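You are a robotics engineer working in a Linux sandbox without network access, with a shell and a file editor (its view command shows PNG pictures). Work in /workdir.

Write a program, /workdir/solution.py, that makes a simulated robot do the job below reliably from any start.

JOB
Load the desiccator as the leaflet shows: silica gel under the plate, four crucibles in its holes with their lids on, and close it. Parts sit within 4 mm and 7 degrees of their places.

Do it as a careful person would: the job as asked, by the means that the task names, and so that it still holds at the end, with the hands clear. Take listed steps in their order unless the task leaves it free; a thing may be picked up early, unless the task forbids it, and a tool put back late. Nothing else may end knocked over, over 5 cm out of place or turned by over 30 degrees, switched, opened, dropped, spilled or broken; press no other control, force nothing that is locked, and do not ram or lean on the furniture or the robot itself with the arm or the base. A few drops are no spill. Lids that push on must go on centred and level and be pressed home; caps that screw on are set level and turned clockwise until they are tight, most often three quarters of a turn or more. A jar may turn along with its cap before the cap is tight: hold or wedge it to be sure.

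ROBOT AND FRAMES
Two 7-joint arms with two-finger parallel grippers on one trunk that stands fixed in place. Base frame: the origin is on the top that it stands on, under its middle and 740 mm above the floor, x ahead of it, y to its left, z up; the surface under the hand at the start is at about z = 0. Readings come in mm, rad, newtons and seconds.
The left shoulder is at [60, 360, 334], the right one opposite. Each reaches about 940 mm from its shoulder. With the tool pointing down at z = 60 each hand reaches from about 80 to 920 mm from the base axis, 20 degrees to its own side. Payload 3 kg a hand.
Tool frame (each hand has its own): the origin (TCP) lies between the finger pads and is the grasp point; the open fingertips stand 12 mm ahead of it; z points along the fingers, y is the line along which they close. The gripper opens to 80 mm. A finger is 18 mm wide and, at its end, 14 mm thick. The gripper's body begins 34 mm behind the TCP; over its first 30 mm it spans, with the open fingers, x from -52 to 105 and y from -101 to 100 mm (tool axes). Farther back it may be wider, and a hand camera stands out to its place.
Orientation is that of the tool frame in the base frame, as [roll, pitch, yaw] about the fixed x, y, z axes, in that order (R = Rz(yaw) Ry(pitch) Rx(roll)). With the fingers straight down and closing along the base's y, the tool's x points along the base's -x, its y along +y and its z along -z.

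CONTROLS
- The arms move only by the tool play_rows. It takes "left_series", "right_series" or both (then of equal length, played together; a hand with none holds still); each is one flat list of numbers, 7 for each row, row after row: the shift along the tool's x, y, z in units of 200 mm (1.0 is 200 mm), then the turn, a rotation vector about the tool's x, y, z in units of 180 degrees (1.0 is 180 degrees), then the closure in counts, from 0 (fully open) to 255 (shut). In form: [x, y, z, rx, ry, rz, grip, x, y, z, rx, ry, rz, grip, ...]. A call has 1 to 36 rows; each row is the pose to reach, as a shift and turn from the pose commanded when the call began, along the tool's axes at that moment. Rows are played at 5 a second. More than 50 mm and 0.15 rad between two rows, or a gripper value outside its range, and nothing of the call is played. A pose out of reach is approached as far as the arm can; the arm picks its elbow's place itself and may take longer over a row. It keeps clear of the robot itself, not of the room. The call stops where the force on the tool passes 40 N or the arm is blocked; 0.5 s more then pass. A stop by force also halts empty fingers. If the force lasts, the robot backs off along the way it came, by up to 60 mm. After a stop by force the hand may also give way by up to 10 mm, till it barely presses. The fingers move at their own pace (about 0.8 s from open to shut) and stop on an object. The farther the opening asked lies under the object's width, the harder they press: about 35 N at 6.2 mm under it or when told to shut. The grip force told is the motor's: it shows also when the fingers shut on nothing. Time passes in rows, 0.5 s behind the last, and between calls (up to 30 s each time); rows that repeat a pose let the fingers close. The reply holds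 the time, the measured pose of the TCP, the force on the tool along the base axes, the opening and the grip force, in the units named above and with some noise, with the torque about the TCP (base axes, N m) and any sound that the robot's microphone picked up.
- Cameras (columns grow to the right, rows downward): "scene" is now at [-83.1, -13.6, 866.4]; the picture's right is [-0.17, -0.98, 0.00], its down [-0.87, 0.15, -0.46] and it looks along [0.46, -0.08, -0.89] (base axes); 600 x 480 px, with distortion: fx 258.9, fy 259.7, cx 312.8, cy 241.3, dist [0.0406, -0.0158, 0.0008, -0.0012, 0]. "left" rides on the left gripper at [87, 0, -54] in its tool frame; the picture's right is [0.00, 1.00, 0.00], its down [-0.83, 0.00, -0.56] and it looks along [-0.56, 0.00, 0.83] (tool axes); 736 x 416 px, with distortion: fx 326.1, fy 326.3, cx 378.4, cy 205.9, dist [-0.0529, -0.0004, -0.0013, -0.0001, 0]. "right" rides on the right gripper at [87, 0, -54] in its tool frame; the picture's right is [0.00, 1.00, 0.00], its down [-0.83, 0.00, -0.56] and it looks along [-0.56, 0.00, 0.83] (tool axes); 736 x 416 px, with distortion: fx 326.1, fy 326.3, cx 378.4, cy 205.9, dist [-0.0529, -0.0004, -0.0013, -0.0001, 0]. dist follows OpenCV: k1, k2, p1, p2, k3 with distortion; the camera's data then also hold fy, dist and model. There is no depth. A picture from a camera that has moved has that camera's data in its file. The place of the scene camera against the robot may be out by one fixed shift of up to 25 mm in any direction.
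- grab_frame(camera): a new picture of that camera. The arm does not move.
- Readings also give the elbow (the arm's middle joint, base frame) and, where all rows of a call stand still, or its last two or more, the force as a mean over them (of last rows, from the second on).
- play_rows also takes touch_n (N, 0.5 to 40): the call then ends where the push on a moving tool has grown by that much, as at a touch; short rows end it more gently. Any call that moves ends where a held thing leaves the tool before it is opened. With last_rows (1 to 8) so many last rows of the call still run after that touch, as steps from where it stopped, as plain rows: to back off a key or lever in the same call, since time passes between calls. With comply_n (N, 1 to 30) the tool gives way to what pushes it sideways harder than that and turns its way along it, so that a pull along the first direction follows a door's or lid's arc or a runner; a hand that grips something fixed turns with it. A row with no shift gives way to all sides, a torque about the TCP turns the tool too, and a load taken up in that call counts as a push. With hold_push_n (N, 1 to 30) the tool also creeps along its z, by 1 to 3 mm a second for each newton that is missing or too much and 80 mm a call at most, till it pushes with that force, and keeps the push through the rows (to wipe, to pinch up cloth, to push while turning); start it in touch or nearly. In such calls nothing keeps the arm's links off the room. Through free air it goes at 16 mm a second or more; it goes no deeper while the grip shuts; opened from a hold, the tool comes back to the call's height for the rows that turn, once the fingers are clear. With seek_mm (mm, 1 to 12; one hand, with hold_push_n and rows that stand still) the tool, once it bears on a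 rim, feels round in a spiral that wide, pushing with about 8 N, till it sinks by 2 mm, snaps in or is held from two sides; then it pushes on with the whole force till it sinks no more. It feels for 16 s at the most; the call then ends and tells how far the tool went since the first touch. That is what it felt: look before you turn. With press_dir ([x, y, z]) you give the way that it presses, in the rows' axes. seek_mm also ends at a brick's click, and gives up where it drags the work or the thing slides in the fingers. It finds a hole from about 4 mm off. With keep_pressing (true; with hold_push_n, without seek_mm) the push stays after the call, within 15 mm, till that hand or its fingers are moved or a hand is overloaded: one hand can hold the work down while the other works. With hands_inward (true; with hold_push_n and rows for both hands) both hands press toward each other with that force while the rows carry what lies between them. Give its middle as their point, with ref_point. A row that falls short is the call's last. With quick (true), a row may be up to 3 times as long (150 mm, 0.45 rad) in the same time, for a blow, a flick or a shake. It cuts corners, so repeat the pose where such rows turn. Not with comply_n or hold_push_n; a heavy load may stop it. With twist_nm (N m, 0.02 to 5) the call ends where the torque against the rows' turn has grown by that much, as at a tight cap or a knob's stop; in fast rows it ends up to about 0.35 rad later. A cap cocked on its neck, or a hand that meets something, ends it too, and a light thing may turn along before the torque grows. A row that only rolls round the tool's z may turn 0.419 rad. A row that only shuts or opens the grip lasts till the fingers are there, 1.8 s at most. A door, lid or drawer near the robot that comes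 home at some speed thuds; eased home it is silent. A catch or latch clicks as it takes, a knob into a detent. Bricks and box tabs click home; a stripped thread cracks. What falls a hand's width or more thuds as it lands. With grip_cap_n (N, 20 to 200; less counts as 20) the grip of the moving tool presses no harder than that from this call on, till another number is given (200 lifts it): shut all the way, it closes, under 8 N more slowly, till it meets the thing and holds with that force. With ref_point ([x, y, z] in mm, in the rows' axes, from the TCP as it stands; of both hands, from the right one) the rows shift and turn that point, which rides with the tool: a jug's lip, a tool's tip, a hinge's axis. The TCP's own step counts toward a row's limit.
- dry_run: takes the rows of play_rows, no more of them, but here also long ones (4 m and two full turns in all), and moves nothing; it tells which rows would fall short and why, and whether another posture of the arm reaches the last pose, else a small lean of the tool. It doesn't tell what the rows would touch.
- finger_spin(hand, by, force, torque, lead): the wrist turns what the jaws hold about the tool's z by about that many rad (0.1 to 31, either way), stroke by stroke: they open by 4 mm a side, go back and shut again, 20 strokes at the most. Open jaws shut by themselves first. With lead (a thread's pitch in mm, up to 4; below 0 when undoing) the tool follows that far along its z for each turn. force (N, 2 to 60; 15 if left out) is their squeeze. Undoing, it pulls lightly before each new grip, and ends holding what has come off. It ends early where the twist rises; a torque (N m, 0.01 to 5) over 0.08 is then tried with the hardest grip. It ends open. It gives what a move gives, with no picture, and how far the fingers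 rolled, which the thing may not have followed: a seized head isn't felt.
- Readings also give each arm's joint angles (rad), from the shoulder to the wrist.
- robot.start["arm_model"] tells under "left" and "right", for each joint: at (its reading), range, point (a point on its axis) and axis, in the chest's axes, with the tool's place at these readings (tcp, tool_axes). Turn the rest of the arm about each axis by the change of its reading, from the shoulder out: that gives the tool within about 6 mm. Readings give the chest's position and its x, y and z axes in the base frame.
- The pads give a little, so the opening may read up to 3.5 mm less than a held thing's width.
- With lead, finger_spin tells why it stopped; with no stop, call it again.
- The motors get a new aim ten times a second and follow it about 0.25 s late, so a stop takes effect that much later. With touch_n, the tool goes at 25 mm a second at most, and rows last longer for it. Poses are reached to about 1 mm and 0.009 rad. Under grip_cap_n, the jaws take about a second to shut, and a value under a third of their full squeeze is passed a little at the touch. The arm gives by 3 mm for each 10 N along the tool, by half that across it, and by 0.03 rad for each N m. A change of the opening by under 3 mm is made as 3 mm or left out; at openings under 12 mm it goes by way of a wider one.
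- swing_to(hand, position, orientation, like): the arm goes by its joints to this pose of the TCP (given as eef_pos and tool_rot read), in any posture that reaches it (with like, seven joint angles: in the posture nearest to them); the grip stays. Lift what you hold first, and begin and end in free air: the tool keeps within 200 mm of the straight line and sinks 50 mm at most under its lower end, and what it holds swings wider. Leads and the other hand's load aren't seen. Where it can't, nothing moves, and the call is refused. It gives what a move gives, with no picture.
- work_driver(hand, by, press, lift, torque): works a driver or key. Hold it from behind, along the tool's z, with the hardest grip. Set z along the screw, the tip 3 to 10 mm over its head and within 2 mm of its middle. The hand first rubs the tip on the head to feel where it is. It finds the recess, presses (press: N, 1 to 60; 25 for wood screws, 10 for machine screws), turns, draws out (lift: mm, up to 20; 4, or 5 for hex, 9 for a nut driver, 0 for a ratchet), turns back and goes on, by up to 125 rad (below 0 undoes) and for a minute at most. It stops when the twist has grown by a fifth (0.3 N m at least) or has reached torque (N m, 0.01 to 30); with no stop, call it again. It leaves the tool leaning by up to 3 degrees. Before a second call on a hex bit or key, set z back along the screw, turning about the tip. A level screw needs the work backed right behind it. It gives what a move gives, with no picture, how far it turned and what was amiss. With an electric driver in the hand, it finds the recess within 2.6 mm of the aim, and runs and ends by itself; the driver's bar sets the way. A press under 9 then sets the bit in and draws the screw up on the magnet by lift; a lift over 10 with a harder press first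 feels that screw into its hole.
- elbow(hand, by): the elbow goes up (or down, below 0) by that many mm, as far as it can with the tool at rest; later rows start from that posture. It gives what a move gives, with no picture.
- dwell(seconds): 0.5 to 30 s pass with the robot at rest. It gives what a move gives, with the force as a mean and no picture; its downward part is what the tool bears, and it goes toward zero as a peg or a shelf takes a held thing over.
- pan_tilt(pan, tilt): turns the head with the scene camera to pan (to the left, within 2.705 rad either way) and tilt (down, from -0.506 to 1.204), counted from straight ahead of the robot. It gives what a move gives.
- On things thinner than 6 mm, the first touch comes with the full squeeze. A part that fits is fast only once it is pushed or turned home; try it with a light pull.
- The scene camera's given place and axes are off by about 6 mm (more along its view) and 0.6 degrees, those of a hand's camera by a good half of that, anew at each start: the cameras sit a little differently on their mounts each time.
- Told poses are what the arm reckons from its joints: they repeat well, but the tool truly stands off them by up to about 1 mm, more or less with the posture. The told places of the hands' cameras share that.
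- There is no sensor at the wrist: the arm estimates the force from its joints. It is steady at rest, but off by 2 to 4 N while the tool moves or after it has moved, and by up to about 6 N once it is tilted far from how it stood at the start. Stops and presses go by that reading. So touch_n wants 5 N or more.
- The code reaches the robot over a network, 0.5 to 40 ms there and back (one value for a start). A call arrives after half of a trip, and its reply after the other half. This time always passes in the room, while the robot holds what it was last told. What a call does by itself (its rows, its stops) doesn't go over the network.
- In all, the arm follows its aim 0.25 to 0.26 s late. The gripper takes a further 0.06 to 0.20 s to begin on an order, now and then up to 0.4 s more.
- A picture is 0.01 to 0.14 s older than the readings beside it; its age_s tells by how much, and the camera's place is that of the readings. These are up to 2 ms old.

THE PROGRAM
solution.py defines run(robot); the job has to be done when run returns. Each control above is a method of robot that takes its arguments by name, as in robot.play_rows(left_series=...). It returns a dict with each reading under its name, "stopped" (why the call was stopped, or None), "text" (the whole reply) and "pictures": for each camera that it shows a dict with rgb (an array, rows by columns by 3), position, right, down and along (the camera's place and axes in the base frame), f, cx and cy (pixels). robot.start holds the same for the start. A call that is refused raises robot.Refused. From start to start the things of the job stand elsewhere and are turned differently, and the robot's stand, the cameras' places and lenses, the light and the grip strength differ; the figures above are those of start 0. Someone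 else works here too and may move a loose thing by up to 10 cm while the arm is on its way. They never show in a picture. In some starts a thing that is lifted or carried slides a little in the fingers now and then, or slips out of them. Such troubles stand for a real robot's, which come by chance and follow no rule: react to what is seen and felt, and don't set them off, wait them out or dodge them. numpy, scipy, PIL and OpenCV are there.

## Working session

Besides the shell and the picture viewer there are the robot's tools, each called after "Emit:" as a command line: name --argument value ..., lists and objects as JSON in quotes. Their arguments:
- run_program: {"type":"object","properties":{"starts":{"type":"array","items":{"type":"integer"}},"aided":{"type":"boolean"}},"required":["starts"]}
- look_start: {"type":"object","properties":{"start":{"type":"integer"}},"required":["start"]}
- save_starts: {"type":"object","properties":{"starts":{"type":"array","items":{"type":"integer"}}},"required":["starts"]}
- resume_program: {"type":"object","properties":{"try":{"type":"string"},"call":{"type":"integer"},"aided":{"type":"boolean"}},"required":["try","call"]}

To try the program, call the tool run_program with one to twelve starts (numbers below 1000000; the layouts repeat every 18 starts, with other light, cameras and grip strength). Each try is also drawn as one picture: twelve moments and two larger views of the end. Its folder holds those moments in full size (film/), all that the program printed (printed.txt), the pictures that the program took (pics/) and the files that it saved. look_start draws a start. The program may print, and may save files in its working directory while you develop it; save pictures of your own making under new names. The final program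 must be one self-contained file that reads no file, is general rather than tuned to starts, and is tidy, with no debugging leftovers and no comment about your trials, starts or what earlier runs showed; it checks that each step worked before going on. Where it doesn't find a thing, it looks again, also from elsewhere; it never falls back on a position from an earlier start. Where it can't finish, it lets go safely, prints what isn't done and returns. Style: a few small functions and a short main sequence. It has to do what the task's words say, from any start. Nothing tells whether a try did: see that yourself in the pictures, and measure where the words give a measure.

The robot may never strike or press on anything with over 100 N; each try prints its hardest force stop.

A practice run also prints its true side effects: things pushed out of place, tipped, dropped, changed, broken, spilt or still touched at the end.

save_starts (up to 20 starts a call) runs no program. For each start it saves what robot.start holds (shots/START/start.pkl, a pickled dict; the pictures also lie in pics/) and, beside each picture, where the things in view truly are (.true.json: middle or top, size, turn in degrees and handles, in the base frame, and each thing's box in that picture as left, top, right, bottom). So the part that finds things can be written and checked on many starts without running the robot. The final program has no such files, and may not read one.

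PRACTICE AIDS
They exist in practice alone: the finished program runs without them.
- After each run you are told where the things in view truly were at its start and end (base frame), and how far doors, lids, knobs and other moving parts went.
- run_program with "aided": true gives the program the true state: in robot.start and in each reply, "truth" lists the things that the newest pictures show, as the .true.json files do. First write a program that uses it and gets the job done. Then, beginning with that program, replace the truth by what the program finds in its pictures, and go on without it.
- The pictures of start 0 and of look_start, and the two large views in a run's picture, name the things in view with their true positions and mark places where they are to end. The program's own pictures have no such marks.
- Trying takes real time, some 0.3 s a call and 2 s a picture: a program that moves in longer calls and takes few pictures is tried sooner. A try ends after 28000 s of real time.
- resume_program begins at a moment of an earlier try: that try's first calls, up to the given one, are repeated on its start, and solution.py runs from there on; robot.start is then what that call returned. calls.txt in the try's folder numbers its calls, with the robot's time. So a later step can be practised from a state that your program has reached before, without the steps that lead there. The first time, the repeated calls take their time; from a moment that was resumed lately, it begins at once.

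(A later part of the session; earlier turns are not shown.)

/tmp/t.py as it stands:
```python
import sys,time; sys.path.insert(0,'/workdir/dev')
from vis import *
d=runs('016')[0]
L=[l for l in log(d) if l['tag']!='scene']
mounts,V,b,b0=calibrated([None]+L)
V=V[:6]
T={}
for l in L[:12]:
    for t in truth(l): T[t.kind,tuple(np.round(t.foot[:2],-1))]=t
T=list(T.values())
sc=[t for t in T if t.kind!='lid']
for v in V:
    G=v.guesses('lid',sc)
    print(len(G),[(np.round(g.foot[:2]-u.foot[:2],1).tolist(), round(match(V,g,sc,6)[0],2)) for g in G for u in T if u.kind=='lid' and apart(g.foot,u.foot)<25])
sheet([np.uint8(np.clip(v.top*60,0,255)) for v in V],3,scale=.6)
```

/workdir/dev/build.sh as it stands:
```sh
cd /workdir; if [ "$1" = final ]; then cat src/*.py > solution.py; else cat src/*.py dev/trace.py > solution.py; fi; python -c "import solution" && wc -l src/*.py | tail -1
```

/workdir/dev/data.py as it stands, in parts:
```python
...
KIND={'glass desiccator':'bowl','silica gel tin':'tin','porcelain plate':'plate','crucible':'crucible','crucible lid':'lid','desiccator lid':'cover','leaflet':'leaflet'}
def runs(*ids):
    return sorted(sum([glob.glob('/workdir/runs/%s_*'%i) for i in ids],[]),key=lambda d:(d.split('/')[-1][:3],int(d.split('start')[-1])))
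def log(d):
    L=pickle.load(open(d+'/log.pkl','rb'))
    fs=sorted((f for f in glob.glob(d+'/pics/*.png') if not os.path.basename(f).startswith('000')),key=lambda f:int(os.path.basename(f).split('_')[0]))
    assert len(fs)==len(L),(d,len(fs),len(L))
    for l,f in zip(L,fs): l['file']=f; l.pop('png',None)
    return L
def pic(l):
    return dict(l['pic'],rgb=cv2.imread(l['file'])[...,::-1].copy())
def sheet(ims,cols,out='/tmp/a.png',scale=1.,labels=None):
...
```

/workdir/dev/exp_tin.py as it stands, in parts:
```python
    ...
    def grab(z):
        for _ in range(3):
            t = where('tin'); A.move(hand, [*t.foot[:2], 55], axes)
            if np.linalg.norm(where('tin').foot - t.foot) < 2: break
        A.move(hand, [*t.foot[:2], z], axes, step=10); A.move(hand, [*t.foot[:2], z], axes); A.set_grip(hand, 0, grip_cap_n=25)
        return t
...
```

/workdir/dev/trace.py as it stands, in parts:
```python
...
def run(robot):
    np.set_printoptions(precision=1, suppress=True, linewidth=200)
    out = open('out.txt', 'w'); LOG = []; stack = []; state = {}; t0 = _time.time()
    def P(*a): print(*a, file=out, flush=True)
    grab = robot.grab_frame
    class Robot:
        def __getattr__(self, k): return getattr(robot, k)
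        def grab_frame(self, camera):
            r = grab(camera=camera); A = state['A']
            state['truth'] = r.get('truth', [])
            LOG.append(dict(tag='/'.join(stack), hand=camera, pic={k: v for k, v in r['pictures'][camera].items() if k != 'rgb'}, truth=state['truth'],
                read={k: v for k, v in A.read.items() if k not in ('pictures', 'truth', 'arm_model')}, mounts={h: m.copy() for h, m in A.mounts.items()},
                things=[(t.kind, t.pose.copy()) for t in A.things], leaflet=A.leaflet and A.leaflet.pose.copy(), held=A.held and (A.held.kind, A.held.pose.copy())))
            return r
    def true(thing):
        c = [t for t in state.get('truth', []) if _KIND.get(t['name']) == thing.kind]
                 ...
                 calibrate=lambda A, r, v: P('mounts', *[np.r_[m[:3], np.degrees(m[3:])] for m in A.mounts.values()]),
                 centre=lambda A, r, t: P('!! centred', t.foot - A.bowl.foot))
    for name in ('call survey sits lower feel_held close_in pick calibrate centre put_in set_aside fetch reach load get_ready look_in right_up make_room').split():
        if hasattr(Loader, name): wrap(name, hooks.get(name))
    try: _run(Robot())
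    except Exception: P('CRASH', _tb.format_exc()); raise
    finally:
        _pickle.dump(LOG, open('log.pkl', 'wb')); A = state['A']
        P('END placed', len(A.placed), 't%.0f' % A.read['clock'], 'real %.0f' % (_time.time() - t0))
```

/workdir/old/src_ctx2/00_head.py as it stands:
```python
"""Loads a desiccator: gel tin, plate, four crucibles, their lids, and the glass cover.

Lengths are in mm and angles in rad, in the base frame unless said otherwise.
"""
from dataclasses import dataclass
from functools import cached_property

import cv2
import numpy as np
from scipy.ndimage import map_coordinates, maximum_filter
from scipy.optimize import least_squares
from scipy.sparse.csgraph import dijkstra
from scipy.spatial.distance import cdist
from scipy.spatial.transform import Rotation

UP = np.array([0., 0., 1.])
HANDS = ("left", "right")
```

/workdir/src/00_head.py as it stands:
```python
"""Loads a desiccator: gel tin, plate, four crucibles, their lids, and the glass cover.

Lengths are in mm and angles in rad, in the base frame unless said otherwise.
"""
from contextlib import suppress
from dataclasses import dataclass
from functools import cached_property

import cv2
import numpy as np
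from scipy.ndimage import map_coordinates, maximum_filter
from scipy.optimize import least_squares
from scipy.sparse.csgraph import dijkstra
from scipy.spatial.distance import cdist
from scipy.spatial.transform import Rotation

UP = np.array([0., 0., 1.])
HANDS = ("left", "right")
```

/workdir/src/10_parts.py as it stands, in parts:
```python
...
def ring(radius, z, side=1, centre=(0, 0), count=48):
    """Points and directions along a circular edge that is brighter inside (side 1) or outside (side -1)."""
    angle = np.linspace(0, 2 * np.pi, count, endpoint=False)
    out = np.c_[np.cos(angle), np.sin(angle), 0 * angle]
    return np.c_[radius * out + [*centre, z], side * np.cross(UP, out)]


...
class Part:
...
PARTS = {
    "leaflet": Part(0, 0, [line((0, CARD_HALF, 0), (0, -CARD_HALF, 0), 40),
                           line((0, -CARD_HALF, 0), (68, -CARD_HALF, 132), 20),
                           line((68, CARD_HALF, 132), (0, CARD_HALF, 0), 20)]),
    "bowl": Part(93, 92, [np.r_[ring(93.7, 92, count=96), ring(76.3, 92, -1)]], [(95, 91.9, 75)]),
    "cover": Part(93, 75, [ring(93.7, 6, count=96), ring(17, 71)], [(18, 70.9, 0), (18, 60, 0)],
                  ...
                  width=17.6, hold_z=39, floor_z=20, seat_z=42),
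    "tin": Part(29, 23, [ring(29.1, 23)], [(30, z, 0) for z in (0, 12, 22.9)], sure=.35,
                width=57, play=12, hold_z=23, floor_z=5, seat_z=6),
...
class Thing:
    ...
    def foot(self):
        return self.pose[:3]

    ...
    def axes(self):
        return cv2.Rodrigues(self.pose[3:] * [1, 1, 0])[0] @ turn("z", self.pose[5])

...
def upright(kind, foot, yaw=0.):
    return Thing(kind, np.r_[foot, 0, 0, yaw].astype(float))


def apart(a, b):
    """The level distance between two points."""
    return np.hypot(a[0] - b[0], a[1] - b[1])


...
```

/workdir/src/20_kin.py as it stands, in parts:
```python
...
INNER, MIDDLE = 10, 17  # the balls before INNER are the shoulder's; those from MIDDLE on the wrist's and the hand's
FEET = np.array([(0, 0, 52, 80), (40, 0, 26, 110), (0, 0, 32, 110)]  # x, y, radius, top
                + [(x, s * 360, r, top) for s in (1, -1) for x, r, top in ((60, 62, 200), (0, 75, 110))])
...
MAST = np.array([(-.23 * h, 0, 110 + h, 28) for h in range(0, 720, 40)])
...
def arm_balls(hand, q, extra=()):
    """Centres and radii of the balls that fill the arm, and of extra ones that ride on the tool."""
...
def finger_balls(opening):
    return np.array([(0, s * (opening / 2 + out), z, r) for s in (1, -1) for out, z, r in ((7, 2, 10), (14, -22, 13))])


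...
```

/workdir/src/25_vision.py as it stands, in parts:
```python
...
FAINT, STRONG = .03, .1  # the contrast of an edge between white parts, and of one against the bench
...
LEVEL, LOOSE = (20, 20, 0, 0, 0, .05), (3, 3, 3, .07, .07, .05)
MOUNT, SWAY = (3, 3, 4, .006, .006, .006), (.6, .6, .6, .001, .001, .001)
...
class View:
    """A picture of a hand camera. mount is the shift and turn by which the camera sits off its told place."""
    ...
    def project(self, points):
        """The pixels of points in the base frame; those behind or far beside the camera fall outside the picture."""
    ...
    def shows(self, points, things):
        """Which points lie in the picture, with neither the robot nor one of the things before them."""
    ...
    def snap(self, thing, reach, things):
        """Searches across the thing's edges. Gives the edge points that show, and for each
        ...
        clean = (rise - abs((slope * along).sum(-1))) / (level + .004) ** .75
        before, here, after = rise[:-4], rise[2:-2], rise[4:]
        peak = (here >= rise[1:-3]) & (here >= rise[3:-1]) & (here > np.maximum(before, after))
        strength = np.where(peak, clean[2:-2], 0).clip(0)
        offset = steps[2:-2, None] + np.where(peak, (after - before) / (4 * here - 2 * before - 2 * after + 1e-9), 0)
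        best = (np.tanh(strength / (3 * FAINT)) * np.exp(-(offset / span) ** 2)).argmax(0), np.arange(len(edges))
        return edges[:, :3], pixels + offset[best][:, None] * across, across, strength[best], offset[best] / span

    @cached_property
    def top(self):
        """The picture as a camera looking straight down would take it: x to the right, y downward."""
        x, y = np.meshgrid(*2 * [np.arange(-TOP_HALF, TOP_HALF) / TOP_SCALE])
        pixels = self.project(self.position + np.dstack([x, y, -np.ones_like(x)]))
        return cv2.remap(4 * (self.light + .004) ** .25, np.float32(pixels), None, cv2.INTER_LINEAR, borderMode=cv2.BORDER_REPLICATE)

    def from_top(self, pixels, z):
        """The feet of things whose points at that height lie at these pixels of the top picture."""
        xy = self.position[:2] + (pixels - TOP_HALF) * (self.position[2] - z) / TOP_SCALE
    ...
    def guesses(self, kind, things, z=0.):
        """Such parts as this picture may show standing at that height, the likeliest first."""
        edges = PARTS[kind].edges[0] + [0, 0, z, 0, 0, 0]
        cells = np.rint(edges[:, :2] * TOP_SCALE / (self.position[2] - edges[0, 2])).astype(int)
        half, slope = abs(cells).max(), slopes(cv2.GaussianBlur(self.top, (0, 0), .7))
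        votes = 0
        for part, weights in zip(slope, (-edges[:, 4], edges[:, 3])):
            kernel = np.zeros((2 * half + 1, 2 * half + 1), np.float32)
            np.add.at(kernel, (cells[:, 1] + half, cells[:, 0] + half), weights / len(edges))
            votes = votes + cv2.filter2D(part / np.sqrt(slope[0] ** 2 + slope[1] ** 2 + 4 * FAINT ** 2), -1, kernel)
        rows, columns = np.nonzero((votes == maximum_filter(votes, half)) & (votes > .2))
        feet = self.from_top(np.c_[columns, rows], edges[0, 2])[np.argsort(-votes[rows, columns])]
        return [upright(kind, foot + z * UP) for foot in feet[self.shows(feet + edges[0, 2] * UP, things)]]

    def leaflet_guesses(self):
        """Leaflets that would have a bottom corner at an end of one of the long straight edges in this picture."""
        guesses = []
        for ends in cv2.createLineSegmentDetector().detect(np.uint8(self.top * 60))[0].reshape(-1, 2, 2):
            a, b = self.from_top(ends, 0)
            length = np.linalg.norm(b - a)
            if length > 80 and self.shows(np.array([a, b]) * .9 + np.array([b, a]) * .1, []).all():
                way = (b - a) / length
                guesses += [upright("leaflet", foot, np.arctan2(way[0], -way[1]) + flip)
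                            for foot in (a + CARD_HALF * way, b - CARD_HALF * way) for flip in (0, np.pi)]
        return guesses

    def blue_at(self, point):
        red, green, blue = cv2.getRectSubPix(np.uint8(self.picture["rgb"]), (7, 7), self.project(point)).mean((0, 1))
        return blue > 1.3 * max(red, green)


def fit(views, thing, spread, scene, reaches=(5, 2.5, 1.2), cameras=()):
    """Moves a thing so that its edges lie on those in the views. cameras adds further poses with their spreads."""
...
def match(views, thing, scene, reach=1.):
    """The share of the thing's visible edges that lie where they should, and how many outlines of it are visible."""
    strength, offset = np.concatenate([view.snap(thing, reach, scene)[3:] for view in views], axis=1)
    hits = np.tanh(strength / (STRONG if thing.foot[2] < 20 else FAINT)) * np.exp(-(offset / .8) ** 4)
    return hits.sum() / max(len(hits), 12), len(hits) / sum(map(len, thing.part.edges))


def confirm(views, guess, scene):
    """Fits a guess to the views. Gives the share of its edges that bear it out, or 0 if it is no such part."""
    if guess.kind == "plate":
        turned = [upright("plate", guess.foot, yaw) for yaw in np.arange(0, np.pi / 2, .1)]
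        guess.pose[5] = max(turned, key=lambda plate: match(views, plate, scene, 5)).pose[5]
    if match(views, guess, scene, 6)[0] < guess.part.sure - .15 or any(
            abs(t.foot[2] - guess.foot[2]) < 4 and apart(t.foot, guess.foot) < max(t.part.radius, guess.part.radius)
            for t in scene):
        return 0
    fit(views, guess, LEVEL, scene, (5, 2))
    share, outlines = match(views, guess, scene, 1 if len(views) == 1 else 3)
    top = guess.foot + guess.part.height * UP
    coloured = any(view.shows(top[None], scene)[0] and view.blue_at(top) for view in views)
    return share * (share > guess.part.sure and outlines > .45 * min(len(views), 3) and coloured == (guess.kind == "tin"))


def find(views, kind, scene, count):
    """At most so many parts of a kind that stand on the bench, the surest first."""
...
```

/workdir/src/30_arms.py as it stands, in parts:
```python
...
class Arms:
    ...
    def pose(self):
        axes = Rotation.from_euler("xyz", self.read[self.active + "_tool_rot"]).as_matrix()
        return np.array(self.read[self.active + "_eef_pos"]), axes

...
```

View /tmp/a.png

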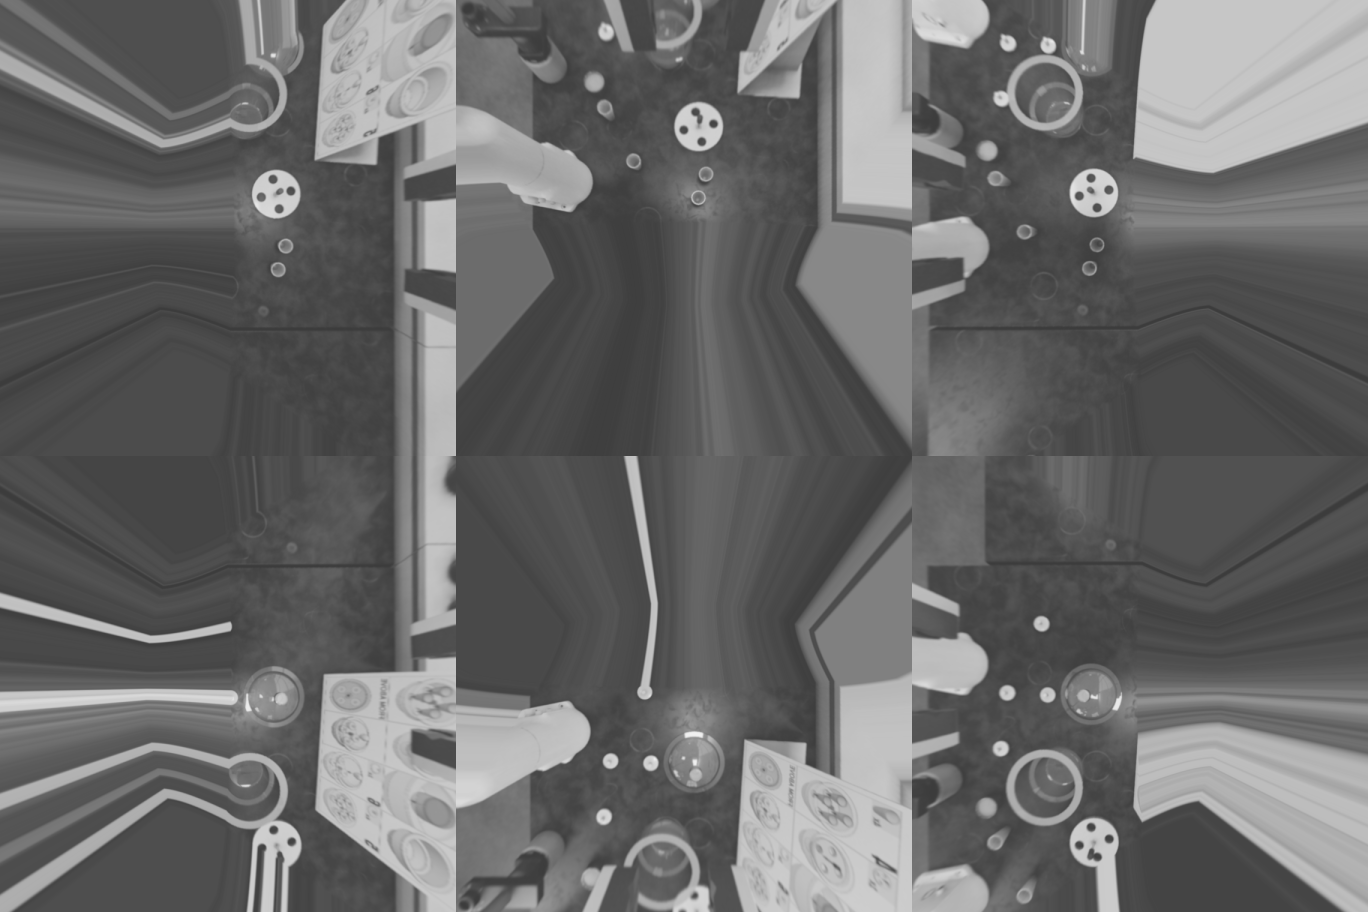

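```bash
cd /workdir; cat >> /tmp/t.py <<'EOF'
for v in V[2:3]:
    for g in v.guesses('lid',sc):
        if any(u.kind=='lid' and apart(g.foot,u.foot)<10 for u in T):
            print(g.foot, confirm(V,g,sc), g.foot, match(V,g,sc,3), [ (bool(w.shows((g.foot+24*UP)[None],sc)[0]), bool(w.blue_at(g.foot+24*UP)), cv2.getRectSubPix(np.uint8(w.picture["rgb"]), (7, 7), w.project(g.foot+24*UP)).mean((0,1)).round()) for w in V])
print([t.foot for t in find(V,'lid',sc,4)])
EOF
python /tmp/t.py | tail -4
```

```text
[ 320.57 -262.86    0.  ] 0.9972273027582326 [ 320.57 -262.86    0.  ] (np.float64(0.9972273027582326), 3.3541666666666665) [(False, False, array([34., 35., 32.])), (False, False, array([104., 105.,  99.])), (True, False, array([147., 148., 141.])), (False, False, array([210., 209., 198.])), (True, False, array([202., 201., 187.])), (True, False, array([192., 190., 178.]))]
[176.3  -98.38   0.  ] 0.9863740522916384 [176.3  -98.38   0.  ] (np.float64(0.9863740522916384), 3.2708333333333335) [(False, False, array([27., 29., 26.])), (True, False, array([128., 128., 122.])), (True, False, array([144., 145., 137.])), (False, False, array([144., 145., 135.])), (True, False, array([173., 171., 160.])), (True, False, array([156., 155., 144.]))]
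[ 196.4  -269.38    0.  ] 0.976893093553286 [ 196.4  -269.38    0.  ] (np.float64(0.976893093553286), 2.9166666666666665) [(False, False, array([27., 29., 26.])), (False, False, array([93., 96., 93.])), (True, False, array([131., 131., 125.])), (False, False, array([208., 208., 196.])), (True, False, array([200., 198., 184.])), (True, False, array([170., 167., 156.]))]
[array([ 320.57, -262.86,    0.  ]), array([ 301.55, -481.58,    0.  ]), array([176.3 , -98.39,   0.  ]), array([ 196.4 , -269.38,    0.  ])]
```

```bash
cd /workdir; python - <<'EOF'
p='src/25_vision.py'; s=open(p).read()
s=s.replace("    @cached_property\n    def top","    def top").replace("self.top,","self.top(),").replace("self.top *","self.top() *")
s=s.replace("outlines > .45 * min(len(views), 3)","outlines > .4 * min(len(views), 2)")
open(p,'w').write(s)
p='src/00_head.py'; s=open(p).read()
s=s.replace("from functools import cached_property\n","")
open(p,'w').write(s)
EOF
grep -n "top" src/25_vision.py; (python dev/test_survey.py 016 > /tmp/s1.txt 2>&1 &) ; python dev/test_survey.py 014 2>&1 | tail -30;  cat /tmp/s1.txt
```

```text
92:    def top(self):
98:    def from_top(self, pixels, z):
99:        """The feet of things whose points at that height lie at these pixels of the top picture."""
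107:        half, slope = abs(cells).max(), slopes(cv2.GaussianBlur(self.top(), (0, 0), .7))
114:        feet = self.from_top(np.c_[columns, rows], edges[0, 2])[np.argsort(-votes[rows, columns])]
120:        for ends in cv2.createLineSegmentDetector().detect(np.uint8(self.top() * 60))[0].reshape(-1, 2, 2):
121:            a, b = self.from_top(ends, 0)
174:    top = guess.foot + guess.part.height * UP
175:    coloured = any(view.shows(top[None], scene)[0] and view.blue_at(top) for view in views)
014_start1 12 maxerr 2.4 leaflet [1.09 2.39 0.  ] -0.0 ev 1.06 evb 1.48 t 39
014_start2 12 maxerr 1.3 leaflet [ 0.41 -1.27  0.  ] -0.5 ev 1.09 evb 1.55 t 31
014_start3 12 maxerr 1.0 leaflet [1.16 0.04 0.  ] 360.2 ev 1.38 evb 1.12 t 61
014_start7 12 maxerr 2.6 leaflet [3.18 1.87 0.  ] 359.6 ev 1.09 evb 1.62 t 43
014_start9 12 maxerr 3.2 leaflet [3.05 0.96 0.  ] -0.1 ev 1.12 evb 1.37 t 37
014_start10 12 maxerr 3.7 leaflet [-0.82 -0.89  0.  ] 0.5 ev 1.19 evb 1.24 t 47
014_start11 12 maxerr 1.3 leaflet [ 2.62 -0.03  0.  ] 360.4 ev 1.07 evb 1.35 t 39
014_start12 12 maxerr 2.2 leaflet [3.88 1.06 0.  ] 359.9 ev 1.00 evb 1.07 t 35
014_start13 12 maxerr 2.6 leaflet [1.04 0.04 0.  ] 359.9 ev 1.09 evb 1.56 t 32
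014_start14 12 maxerr 0.9 leaflet [2.61 0.79 0.  ] 359.7 ev 1.06 evb 1.41 t 32
014_start15 12 maxerr 2.1 leaflet [ 2.34 -2.41  0.  ] 0.4 ev 1.01 evb 1.08 t 28
014_start16 12 maxerr 2.2 leaflet [2.23 1.21 0.  ] 0.6 ev 0.98 evb 1.10 t 33
016_start19 12 maxerr 2.5 leaflet [2.05 0.14 0.  ] -0.3 ev 1.18 evb 1.53 t 33
016_start20 12 maxerr 1.2 leaflet [ 0.05 -0.33  0.  ] -0.7 ev 0.86 evb 1.71 t 40
016_start29 12 maxerr 1.7 leaflet [ 1.68 -0.5   0.  ] 360.4 ev 1.08 evb 1.18 t 66
016_start30 12 maxerr 1.8 leaflet [2.43 1.14 0.  ] 359.8 ev 0.92 evb 1.51 t 42
016_start33 12 maxerr 1.4 leaflet [ 2.77 -1.95  0.  ] 0.5 ev 1.56 evb 1.27 t 29
016_start35 12 maxerr 1.5 leaflet [ 2.63 -1.51  0.  ] 359.8 ev 1.18 evb 1.76 t 48
```

```bash
cd /workdir; bash dev/build.sh
```

```text
  998 total
```

Emit:
run_program --starts '[0,1]' --aided true

```text
start 0: the program ran to its end; ended at 607 s after 425 calls; force stops 0; side effects: none; picture: runs/017_start0/film.png
truly, at the start (base frame, mm): glass desiccator middle [354.0, -130.0, 46.0], turned 90.0 degrees; silica gel tin middle [500.0, -183.0, 12.0], turned -169.0 degrees; porcelain plate middle [409.0, 69.0, 24.0], turned 16.0 degrees; crucible middle [465.0, 332.0, 19.0], turned -85.0 degrees; crucible lid middle [98.0, -243.0, 12.0], turned -106.0 degrees; crucible middle [182.0, -22.0, 19.0], turned 146.0 degrees; crucible lid middle [181.0, -153.0, 12.0], turned 132.0 degrees; crucible middle [696.0, 93.0, 19.0], turned -38.0 degrees; crucible lid middle [417.0, -547.0, 12.0], turned 61.0 degrees; crucible middle [390.0, 217.0, 19.0], turned 111.0 degrees; desiccator lid middle [401.0, -343.0, 38.0], turned 82.0 degrees; leaflet middle [694.0, -199.0, 133.0], turned -93.0 degrees
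truly, at the end (base frame, mm): glass desiccator middle [354.0, -130.0, 46.0], turned 90.0 degrees; silica gel tin middle [355.0, -130.0, 18.0], turned -38.0 degrees; porcelain plate middle [409.0, 69.0, 24.0], turned 16.0 degrees; crucible middle [561.0, 240.0, 19.0], turned -100.0 degrees; crucible lid middle [98.0, -243.0, 12.0], turned -106.0 degrees; crucible middle [182.0, -22.0, 19.0], turned 146.0 degrees; crucible lid middle [181.0, -153.0, 12.0], turned 132.0 degrees; crucible middle [696.0, 93.0, 19.0], turned -38.0 degrees; crucible lid middle [417.0, -547.0, 12.0], turned 61.0 degrees; crucible middle [400.0, 278.0, 19.0], turned 36.0 degrees; desiccator lid middle [401.0, -343.0, 38.0], turned 82.0 degrees
Stopped: the tin would not go into its place. Not in place: tin, plate, crucible, crucible, crucible, crucible, lid, lid, lid, lid, cover

start 1: the program ran to its end; ended at 359 s after 268 calls; force stops 0; side effects: none; picture: runs/017_start1/film.png
truly, at the start (base frame, mm): glass desiccator middle [367.0, -38.0, 46.0], turned 97.0 degrees; silica gel tin middle [150.0, 70.0, 12.0], turned 70.0 degrees; porcelain plate middle [463.0, 192.0, 24.0], turned 123.0 degrees; crucible middle [188.0, 157.0, 19.0], turned 2.0 degrees; crucible lid middle [178.0, -99.0, 12.0], turned -138.0 degrees; crucible middle [272.0, 312.0, 19.0], turned -144.0 degrees; crucible lid middle [304.0, -482.0, 12.0], turned -14.0 degrees; crucible middle [481.0, 349.0, 19.0], turned 78.0 degrees; crucible lid middle [198.0, -270.0, 12.0], turned 66.0 degrees; crucible middle [459.0, 417.0, 19.0], turned -11.0 degrees; crucible lid middle [322.0, -263.0, 12.0], turned -85.0 degrees; desiccator lid middle [455.0, -265.0, 38.0], turned 90.0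 degrees; leaflet middle [695.0, -118.0, 133.0], turned -86.0 degrees; bottle cap middle [925.0, -492.0, 197.0], turned -102.0 degrees; reagent bottle middle [925.0, -492.0, 139.0], turned -102.0 degrees
truly, at the end (base frame, mm): glass desiccator middle [367.0, -38.0, 46.0], turned 97.0 degrees; silica gel tin middle [366.0, -37.0, 18.0], turned 160.0 degrees; porcelain plate middle [463.0, 192.0, 24.0], turned 123.0 degrees; crucible middle [239.0, 158.0, 19.0], turned -106.0 degrees; crucible lid middle [178.0, -99.0, 12.0], turned -138.0 degrees; crucible middle [272.0, 312.0, 19.0], turned -144.0 degrees; crucible lid middle [304.0, -482.0, 12.0], turned -14.0 degrees; crucible middle [481.0, 349.0, 19.0], turned 78.0 degrees; crucible lid middle [198.0, -270.0, 12.0], turned 66.0 degrees; crucible middle [459.0, 417.0, 19.0], turned -11.0 degrees; crucible lid middle [322.0, -263.0, 12.0], turned -85.0 degrees; desiccator lid middle [455.0, -265.0, 38.0], turned 90.0 degrees
Stopped: the tin would not go into its place. Not in place: tin, plate, crucible, crucible, crucible, crucible, lid, lid, lid, lid, cover
```

```bash
cd /workdir; cat runs/017_start0/out.txt | cut -c1-200; cat runs/017_start1/out.txt | cut -c1-200 | head -20
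```

```text
mounts [-3.1 -2.2  3.1  0.3  0.3 -0.3] [ 1.   0.7  3.7 -0.1 -0.1 -0.3]
survey t60 12 [ 601.2 -192.9    6.2] bo(354,-129) co(402,-342) pl(409,69) ti(501,-181) cr(464,332) cr(389,217) cr(181,-21) cr(696,93) li(205,-535) li(418,-545) li(181,-152) li(99,-242)
pick tin [ 500.  -181.9    0. ] l lean -30 w56.8 t101
   lower tin dz 0.6  held [-11.9   0.2  23. ] [29.   0.3] (array([-0.6,  0.4, -0.9]), 0)
pick tin [599.3 240.7   0. ] l lean -0 w56.9 t131
   lower tin dz 29.8  held [-0.   0.5 25.3] [0.3 0. ] (array([-1.3, -0.5, -0.5]), 0)
!! no sits 0 tin [0.7 0.3 3.7] tilt 1 true [1. 0.] 0 pic 19
pick crucible [464.6 332.    0. ] l lean -0 w38.5 t166
   lower crucible dz -0.1  held [-0.6 -0.4 35.1] [0.5 0.9] (array([-0.2, -0.6,  0.6]), 1)
!! centred [ 1.7 -0.5  9.7]
!! no sits 0 tin [ 1.1 -0.4  3.6] tilt 2 true [1. 0.] 0 pic 25
pick crucible [392.  218.1   0. ] r lean 0 w38.4 t210
   lower crucible dz -0.3  held [-0.3 -0.6 34.5] [ 1.2 -1.1] (array([ 0.3, -0. ,  0.7]), 1)
   lower crucible dz 0.2  held [-0.4 -0.5 34.7] [ 1.2 -1.1] (array([ 0.3, -0.8,  0.9]), 1)
   lower crucible dz -0.1  held [-1.3 -0.6 35.1] [ 1.3 -1.2] (array([-0.7,  0. ,  0.6]), 1)
   lower crucible dz 0.7  held [-1.2 -0.4 35.3] [ 1.4 -1.4] (array([-0.5, -0.5,  0.9]), 1)
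   lower crucible dz -0.0  held [-1.2 -0.6 34.8] [ 0.4 -0.7] (array([-0.8, -0.6, -0.1]), 2)
!! centred [2.1 0.1 9.6]
!! no sits 0 tin [ 1.1 -0.5  3.9] tilt 2 true [1. 0.] 0 pic 34
pick crucible [401.  279.5   0. ] r lean -0 w38.4 t293
   lower crucible dz 0.2  held [-0.8 -0.2 34.5] [ 1.5 -1.6] (array([-0.1, -0.2,  0.1]), 1)
   lower crucible dz -0.1  held [-1.2 -0.2 34.5] [ 1.6 -1.5] (array([-0.1, -0.3,  0.2]), 1)
   lower crucible dz -0.8  held [-0.9 -0.3 34.4] [ 1.5 -1.7] (array([ 0.1, -0.6,  0.6]), 1)
   lower crucible dz -0.1  held [-1.9 -0.1 34.9] [ 1.7 -1.1] (array([-1.4, -0.6,  0.9]), 1)
   lower crucible dz -0.1  held [-1.7 -1.  34.7] [ 0.8 -0.8] (array([-1.5, -0.7,  0.9]), 2)
!! centred [2.3 0.  9.9]
!! no sits 0 tin [ 1.  -0.5  3.8] tilt 1 true [1. 0.] 0 pic 43
pick crucible [401.  278.6   0. ] r lean 0 w38.0 t378
   lower crucible dz 0.6  held [-0.9 -0.8 34.6] [ 1.  -0.6] (array([-1.2, -0.3,  1.2]), 0)
   lower crucible dz 0.5  held [-0.7 -0.6 34.5] [ 1.3 -0.5] (array([-0.4,  0.3,  0.9]), 1)
   lower crucible dz 0.3  held [-0.9 -0.8 34.4] [ 1.  -0.9] (array([-0.6, -0.5,  0.9]), 0)
   lower crucible dz 0.5  held [-0.5 -0.9 34.7] [ 1.2 -0.9] (array([-0. , -0.1,  1.2]), 1)
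   lower crucible dz 0.5  held [-0.8  0.6 35. ] [-0.  -2.9] (array([-0.5,  0. ,  0.1]), 3)
!! centred [2.  0.  9.8]
!! no sits 0 tin [ 1.1 -0.4  3.9] tilt 1 true [1. 0.] 0 pic 52
pick crucible [400.2 279.2   0. ] r lean -0 w38.5 t463
   lower crucible dz -0.1  held [-1.3 -0.8 34.7] [ 1.7 -0.4] (array([-1.2, -0.4,  1.5]), 1)
   lower crucible dz -0.3  held [-1.2 -0.7 34.8] [ 1.8 -0.4] (array([-0.7, -0. ,  1.4]), 0)
   lower crucible dz 0.6  held [-1.4 -0.9 34.4] [ 1.7 -0.4] (array([-1.3, -0.1,  0.5]), 0)
   lower crucible dz 0.0  held [-1.2 -0.7 34.3] [ 1.8 -0.5] (array([-1.1,  0.3,  0.4]), 0)
   lower crucible dz 0.2  held [-1.1 -0.9 34.2] [ 1.  -0.4] (array([-0.8, -0.5,  0.4]), 2)
!! centred [2.1 0.1 9.9]
!! no sits 0 tin [ 1.1 -0.3  3.5] tilt 1 true [1. 0.] 0 pic 61
pick crucible [400.1 279.9   0. ] r lean -0 w38.4 t548
   lower crucible dz -0.2  held [-1.  -1.3 34.2] [ 0.7 -0.3] (array([-0.6, -0. , -0.2]), 1)
!! centred [2.  0.2 9.5]
!! no sits 0 tin [ 1.  -0.4  3.8] tilt 1 true [1. 0.] 0 pic 67
pick crucible [400.7 279.3   0. ] r lean 0 w38.1 t587
   lower crucible dz 0.4  held [-0.  -0.8 34.6] [ 0.4 -0.8] (array([-0.7,  0.3, -0.2]), 1)
!! centred [2.  0.1 9.8]
!! Stuck the tin would not go into its place load [398.6 280.3 194.9] t602 pic 71 call None
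END placed 0 t607 real 588
mounts [-0.2 -1.4  1.9 -0.2 -0.  -0.4] [ 4.9 -2.2 -2.1 -0.1  0.2  0. ]
survey t62 12 [ 599.5 -122.7    0.1] bo(366,-37) co(454,-263) pl(461,191) ti(148,70) cr(457,417) cr(479,349) cr(270,311) cr(186,157) li(321,-262) li(303,-480) li(176,-98) li(197,-269)
pick tin [149.6  71.6   0. ] r lean 0 w56.6 t108
   lower tin dz 29.3  held [ 1.3 -1.3 25.9] [ 0.5 -0.4] (array([-0.8, -0.5, -0.1]), 0)
!! no sits 0 tin [-1.5  0.9  3.3] tilt 1 true [-1.  1.] 0 pic 16
pick crucible [188.4 158.4   0. ] r lean 0 w38.5 t145
   lower crucible dz 0.7  held [-1.3 -0.8 33.5] [ 1.2 -0.6] (array([-0.4, -0.2,  0.4]), 1)
!! centred [-0.5  1.3  9.3]
!! no sits 0 tin [-1.4  0.9  3.3] tilt 1 true [-1.  1.] 0 pic 22
pick crucible [240.8 159.    0. ] r lean 0 w37.7 t178
   lower crucible dz 0.2  held [-0.5 -1.1 34.5] [ 1.1 -0.5] (array([-0.6, -0.1,  0.6]), 1)
!! centred [-0.5  1.3  9.3]
!! no sits 0 tin [-1.5  0.9  3.3] tilt 1 true [-1.  1.] 0 pic 28
pick crucible [240.1 159.8   0. ] r lean 0 w38.5 t213
   lower crucible dz 0.2  held [ 0.2 -1.1 34.4] [ 0.8 -0.4] (array([ 0.2, -0.4,  0.2]), 2)
!! centred [-0.6  1.3  9.3]
!! no sits 0 tin [-1.5  0.9  3.4] tilt 1 true [-1.  1.] 0 pic 34
pick crucible [239.9 160.3   0. ] r lean 0 w37.5 t245
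   lower crucible dz 0.8  held [-1.9 -1.4 35.1] [ 1.3 -0.7] (array([-1.1, -0.2,  0.5]), 2)
!! centred [-0.5  1.3  9.4]
```

```bash
cd /workdir; cat > dev/vis.py <<'EOF'
import sys,glob; sys.path.insert(0,'/workdir/dev')
import data
from data import runs,log,sheet,KIND
exec(''.join(open(f).read() for f in sorted(glob.glob('/workdir/src/[012]*.py'))))
np.set_printoptions(precision=2,suppress=True,linewidth=170)
def balls_of(read,hand):
    out=[MAST,[(x,y,z,r) for x,y,r,top in FEET for z in np.arange(top-r*.5,0,-50)]]
    for h in HANDS:
        c,r=arm_balls(h,np.array(read[h+'_joint angles']),[finger_balls(read[h+'_grip_width'])])
        b=np.c_[c,r]
        if h==hand:
            p=np.array(read[h+'_eef_pos']); ax=Rotation.from_euler('xyz',read[h+'_tool_rot']).as_matrix()
            f=finger_balls(read[h+'_grip_width']); b=np.vstack([b[:MIDDLE],np.c_[p+f[:,:3]@ax.T,f[:,3]+2]])
        out.append(b)
    return np.vstack(out)
def view(l,mounts=None):
    v=View(data.pic(l),(mounts or l['mounts'])[l['hand']],balls_of(l['read'],l['hand'])); v.l=l; return v
def toolpose(l):
    h=l['hand']; return np.array(l['read'][h+'_eef_pos']),Rotation.from_euler('xyz',l['read'][h+'_tool_rot']).as_matrix()
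def mapped(l): return [Thing(k,p.copy()) for k,p in l['things']]
def truth(l):
    out=[]
    for t in l['truth']:
        k=KIND.get(t['name'])
        if k=='leaflet':
            a=np.radians(t['yaw']+90); th=upright(k,np.r_[np.array(t['centre'][:2])-96.5*np.array([np.cos(a),np.sin(a)]),0],a)
        elif k:
            f=np.array(t['centre'],float)-PARTS[k].height/2*UP
            if f[2]<2: f[2]=0
            th=upright(k,f,np.radians(t['yaw']+45))
        else: continue
        th.t=t; out.append(th)
    return out
def copy(t): return Thing(t.kind,t.pose.copy())
def draw(v,things,scene,scale=2,crop=None,reach=1):
    im=cv2.resize(np.ascontiguousarray(v.picture['rgb']),None,fx=scale,fy=scale,interpolation=cv2.INTER_CUBIC)
    for t in things:
        loc,found,_,s,o=v.snap(t,reach,scene)
        for u,si,oi in zip(v.project(t.foot+loc@t.axes.T),s,o):
            cv2.circle(im,tuple(int(x) for x in np.round((u+.5)*scale-.5)),1,(0,255,0) if si>FAINT and abs(oi)<1.2 else (255,0,0),-1)
    if crop: im=im[max(0,crop[1]*scale):crop[3]*scale,max(0,crop[0]*scale):crop[2]*scale]
    return im
def around(v,p,r): 
    u=v.project(np.array(p,float)).astype(int); return [u[0]-r,u[1]-r,u[0]+r,u[1]+r]
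def calibrated(L):
    mounts={h:np.zeros(6) for h in HANDS}
    V=[view(l,mounts) for l in L[1:13]]
    b=next(copy(t) for l in L[1:13] for t in truth(l) if t.kind=='bowl'); b0=b.pose.copy()
    fit(V,b,LEVEL,[],(10,5,2,1),[(m,MOUNT) for m in mounts.values()]+[(v.sway,SWAY) for v in V])
    return mounts,V,b,b0
YAWS = np.radians(np.arange(-180, 180, 15))
EOF
cat > /tmp/t.py <<'EOF'
import sys,time; sys.path.insert(0,'/workdir/dev')
from vis import *
ims=[]
for d,idx in ((runs('017')[0],(18,19,13,14)),(runs('017')[1],(15,16,12,13))):
    L=log(d)
    for i in idx:
        v=view(L[i]); T=truth(L[i]); t=next(x for x in T if x.kind=='tin'); b=[x for x in T if x.kind=='bowl']
        if t.foot[2]>2: t.pose[2]=6
        fit([v],t,LEVEL,b); 
        ims.append(draw(v,[t],b,5,around(v,t.foot+20*UP,45))); print(L[i]['tag'],t.foot,t.t['centre'],match([v],t,b))
sheet(ims,4,scale=.8)
EOF
python /tmp/t.py
```

```text
load/sits:tin/look_in [ 354.19 -130.19    6.  ] [355.0, -130.0, 18.0] (np.float64(0.930030445543724), 1.0)
load/sits:tin/look_in [ 354.73 -130.16    6.  ] [355.0, -130.0, 18.0] (np.float64(0.8448835535606589), 1.0)
load/fetch/pick:tin/close_in:tin [ 500.04 -181.92    0.  ] [500.0, -183.0, 12.0] (np.float64(0.9897290763414152), 1.0)
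load/fetch/set_aside [599.97 240.57   6.  ] [600.0, 240.0, 111.0] (np.float64(0.018315309349336197), 1.0)
load/sits:tin/look_in [365.55 -35.66   6.  ] [366.0, -37.0, 18.0] (np.float64(0.9175152413131883), 1.0)
load/sits:tin/look_in [366.06 -36.21   6.  ] [366.0, -37.0, 18.0] (np.float64(0.8429764550187707), 1.0)
load/fetch/pick:tin/close_in:tin [149.58  71.45   0.  ] [150.0, 70.0, 12.0] (np.float64(0.9919185029581484), 1.0)
load/fetch/pick:tin/close_in:tin [149.57  71.61   0.  ] [150.0, 70.0, 12.0] (np.float64(0.9141854671666588), 1.0)
```

View /tmp/a.png

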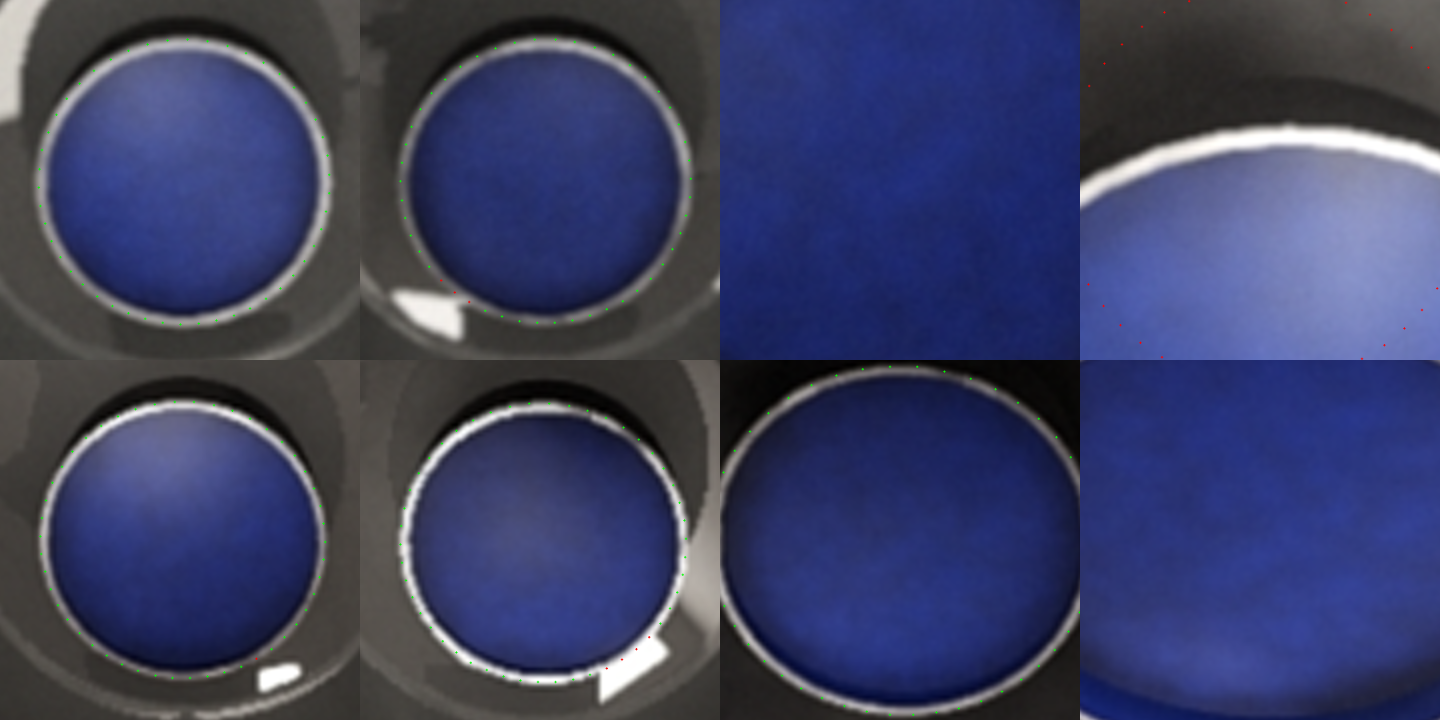

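```bash
cd /workdir; cat > /tmp/t.py <<'EOF'
import sys,time; sys.path.insert(0,'/workdir/dev')
from vis import *
for d in runs('017'):
    L=log(d)
    I=[i for i in range(len(L)-1) if L[i]['tag'].endswith('sits:tin/look_in') and L[i+1]['tag']==L[i]['tag']]
    for i in I[:3]:
        V=[view(L[i]),view(L[i+1])]; T=truth(L[i]); t=next(x for x in T if x.kind=='tin'); b=[x for x in T if x.kind=='bowl'][0]
        t.pose[2]=6; rel=t.foot-b.foot
        bs=[]
        for v in V: c=copy(b); fit([v],c,LEVEL,[]); bs.append(c.foot-b.foot)
        fit(V,b,LEVEL,[],cameras=[(v.sway,SWAY) for v in V])
        fit(V,t,LOOSE,[b]); print(bs,t.foot-b.foot-rel,np.degrees(t.tilt).round(1),match(V,t,[b]))
EOF
python /tmp/t.py
```

```text
[array([-0.58, -0.19,  0.  ]), array([-0.25,  0.02,  0.  ])] [-0.51 -0.46  2.18] 2.2 (np.float64(0.9352451410579956), 2.0)
[array([1.25, 0.6 , 0.  ]), array([1.38, 0.89, 0.  ])] [-0.21  0.52  2.58] 2.5 (np.float64(0.8967009954083993), 2.0)
[array([1.4 , 0.63, 0.  ]), array([1.48, 0.98, 0.  ])] [-0.17  0.39  2.64] 2.2 (np.float64(0.9006866870748924), 2.0)
[array([0.21, 0.95, 0.  ]), array([0.12, 0.64, 0.  ])] [-0.52  0.68  2.13] 1.9 (np.float64(0.9122122240656005), 2.0)
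[array([0.31, 0.81, 0.  ]), array([0.3 , 0.68, 0.  ])] [-0.45  0.7   2.16] 1.8 (np.float64(0.9000477027503374), 2.0)
[array([0.16, 0.63, 0.  ]), array([0.21, 0.76, 0.  ])] [-0.53  0.66  2.13] 1.8 (np.float64(0.9171199037240925), 2.0)
```

```bash
cd /workdir; cat > /tmp/t.py <<'EOF'
import sys,time; sys.path.insert(0,'/workdir/dev')
from vis import *
import dataclasses
for edges in ([ring(29.1,23)],[ring(29.1,23),ring(27.4,23,-1)],[ring(29.2,24),ring(27.3,24,-1)]):
  PARTS['tin']=dataclasses.replace(PARTS['tin'],edges=edges,discs=[(30,z,0) for z in (0,12,22.9)])
  print()
  for d in runs('017'):
    L=log(d)
    I=[i for i in range(len(L)-1) if L[i]['tag'].endswith('sits:tin/look_in') and L[i+1]['tag']==L[i]['tag']]
    for i in I[:2]:
        V=[view(L[i]),view(L[i+1])]; T=truth(L[i]); t=next(x for x in T if x.kind=='tin'); b=[x for x in T if x.kind=='bowl'][0]
        t.pose[2]=6; rel=t.foot-b.foot
        fit(V,b,LEVEL,[],cameras=[(v.sway,SWAY) for v in V])
        s=copy(t); fit(V[:1],s,LOOSE,[b])
        fit(V,t,LOOSE,[b]); print(s.foot-b.foot-rel,t.foot-b.foot-rel,np.degrees(t.tilt).round(1),match(V,t,[b]))
EOF
python /tmp/t.py
```

```text
[ 0.45 -0.09  3.92] [-0.51 -0.46  2.18] 2.2 (np.float64(0.9352451410579956), 2.0)
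[ 0.11 -0.12  3.93] [-0.21  0.52  2.58] 2.5 (np.float64(0.8967009954083993), 2.0)
[-0.18  0.12  3.26] [-0.52  0.68  2.13] 1.9 (np.float64(0.9122122240656005), 2.0)
[-0.23  0.07  3.25] [-0.45  0.7   2.16] 1.8 (np.float64(0.9000477027503374), 2.0)

[-0.08  0.13  1.43] [-0.27 -0.09  1.21] 0.5 (np.float64(0.9349158463533375), 2.0)
[-0.5   0.03  1.15] [-0.13  0.23  1.55] 0.8 (np.float64(0.9259395789508352), 2.0)
[-0.38  0.13  1.86] [-0.43  0.47  1.47] 0.8 (np.float64(0.9421060749061905), 2.0)
[-0.44  0.15  1.78] [-0.43  0.44  1.45] 0.7 (np.float64(0.939134072294983), 2.0)

[0.15 0.05 0.75] [-0.26 -0.13  0.24] 0.5 (np.float64(0.9412904936449586), 2.0)
[-0.21  0.    0.56] [-0.1   0.25  0.55] 0.8 (np.float64(0.9344551002833065), 2.0)
[-0.3   0.11  1.03] [-0.45  0.52  0.48] 0.9 (np.float64(0.9458772725590121), 2.0)
[-0.32  0.13  0.99] [-0.46  0.46  0.49] 0.8 (np.float64(0.9411879429722543), 2.0)
```

```bash
cd /workdir; python - <<'EOF'
p='src/10_parts.py'; s=open(p).read()
s=s.replace('Part(29, 23, [ring(29.1, 23)], [(30, z, 0) for z in (0, 12, 22.9)]','Part(29, 24, [ring(29.2, 24), ring(27.3, 24, -1)], [(30, z, 0) for z in (0, 12, 23.9)]')
open(p,'w').write(s)
p='dev/trace.py'; s=open(p).read()
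s=s.replace("        def __getattr__(self, k): return getattr(robot, k)\n","""        def __getattr__(self, k):
            f = getattr(robot, k)
            if k not in ('play_rows', 'swing_to', 'dry_run'): return f
            def g(**a):
                t = _time.time()
                try: return f(**a)
                finally: spent[k] = spent.get(k, 0) + _time.time() - t; state['n'] = state.get('n', 0) + 1
            return g
""").replace("r = grab(camera=camera); A","t = _time.time(); r = grab(camera=camera); spent['pic'] = spent.get('pic', 0) + _time.time() - t; state['n'] = state.get('n', 0) + 1; A").replace("state = {};","state = {}; spent = {};").replace("'real %.0f' % (_time.time() - t0))","'real %.0f cpu %.0f' % (_time.time() - t0, _time.process_time()), {k: round(v) for k, v in spent.items()}, 'pics', len(LOG))")
open(p,'w').write(s)
EOF
bash dev/build.sh
```

```text
  998 total
```

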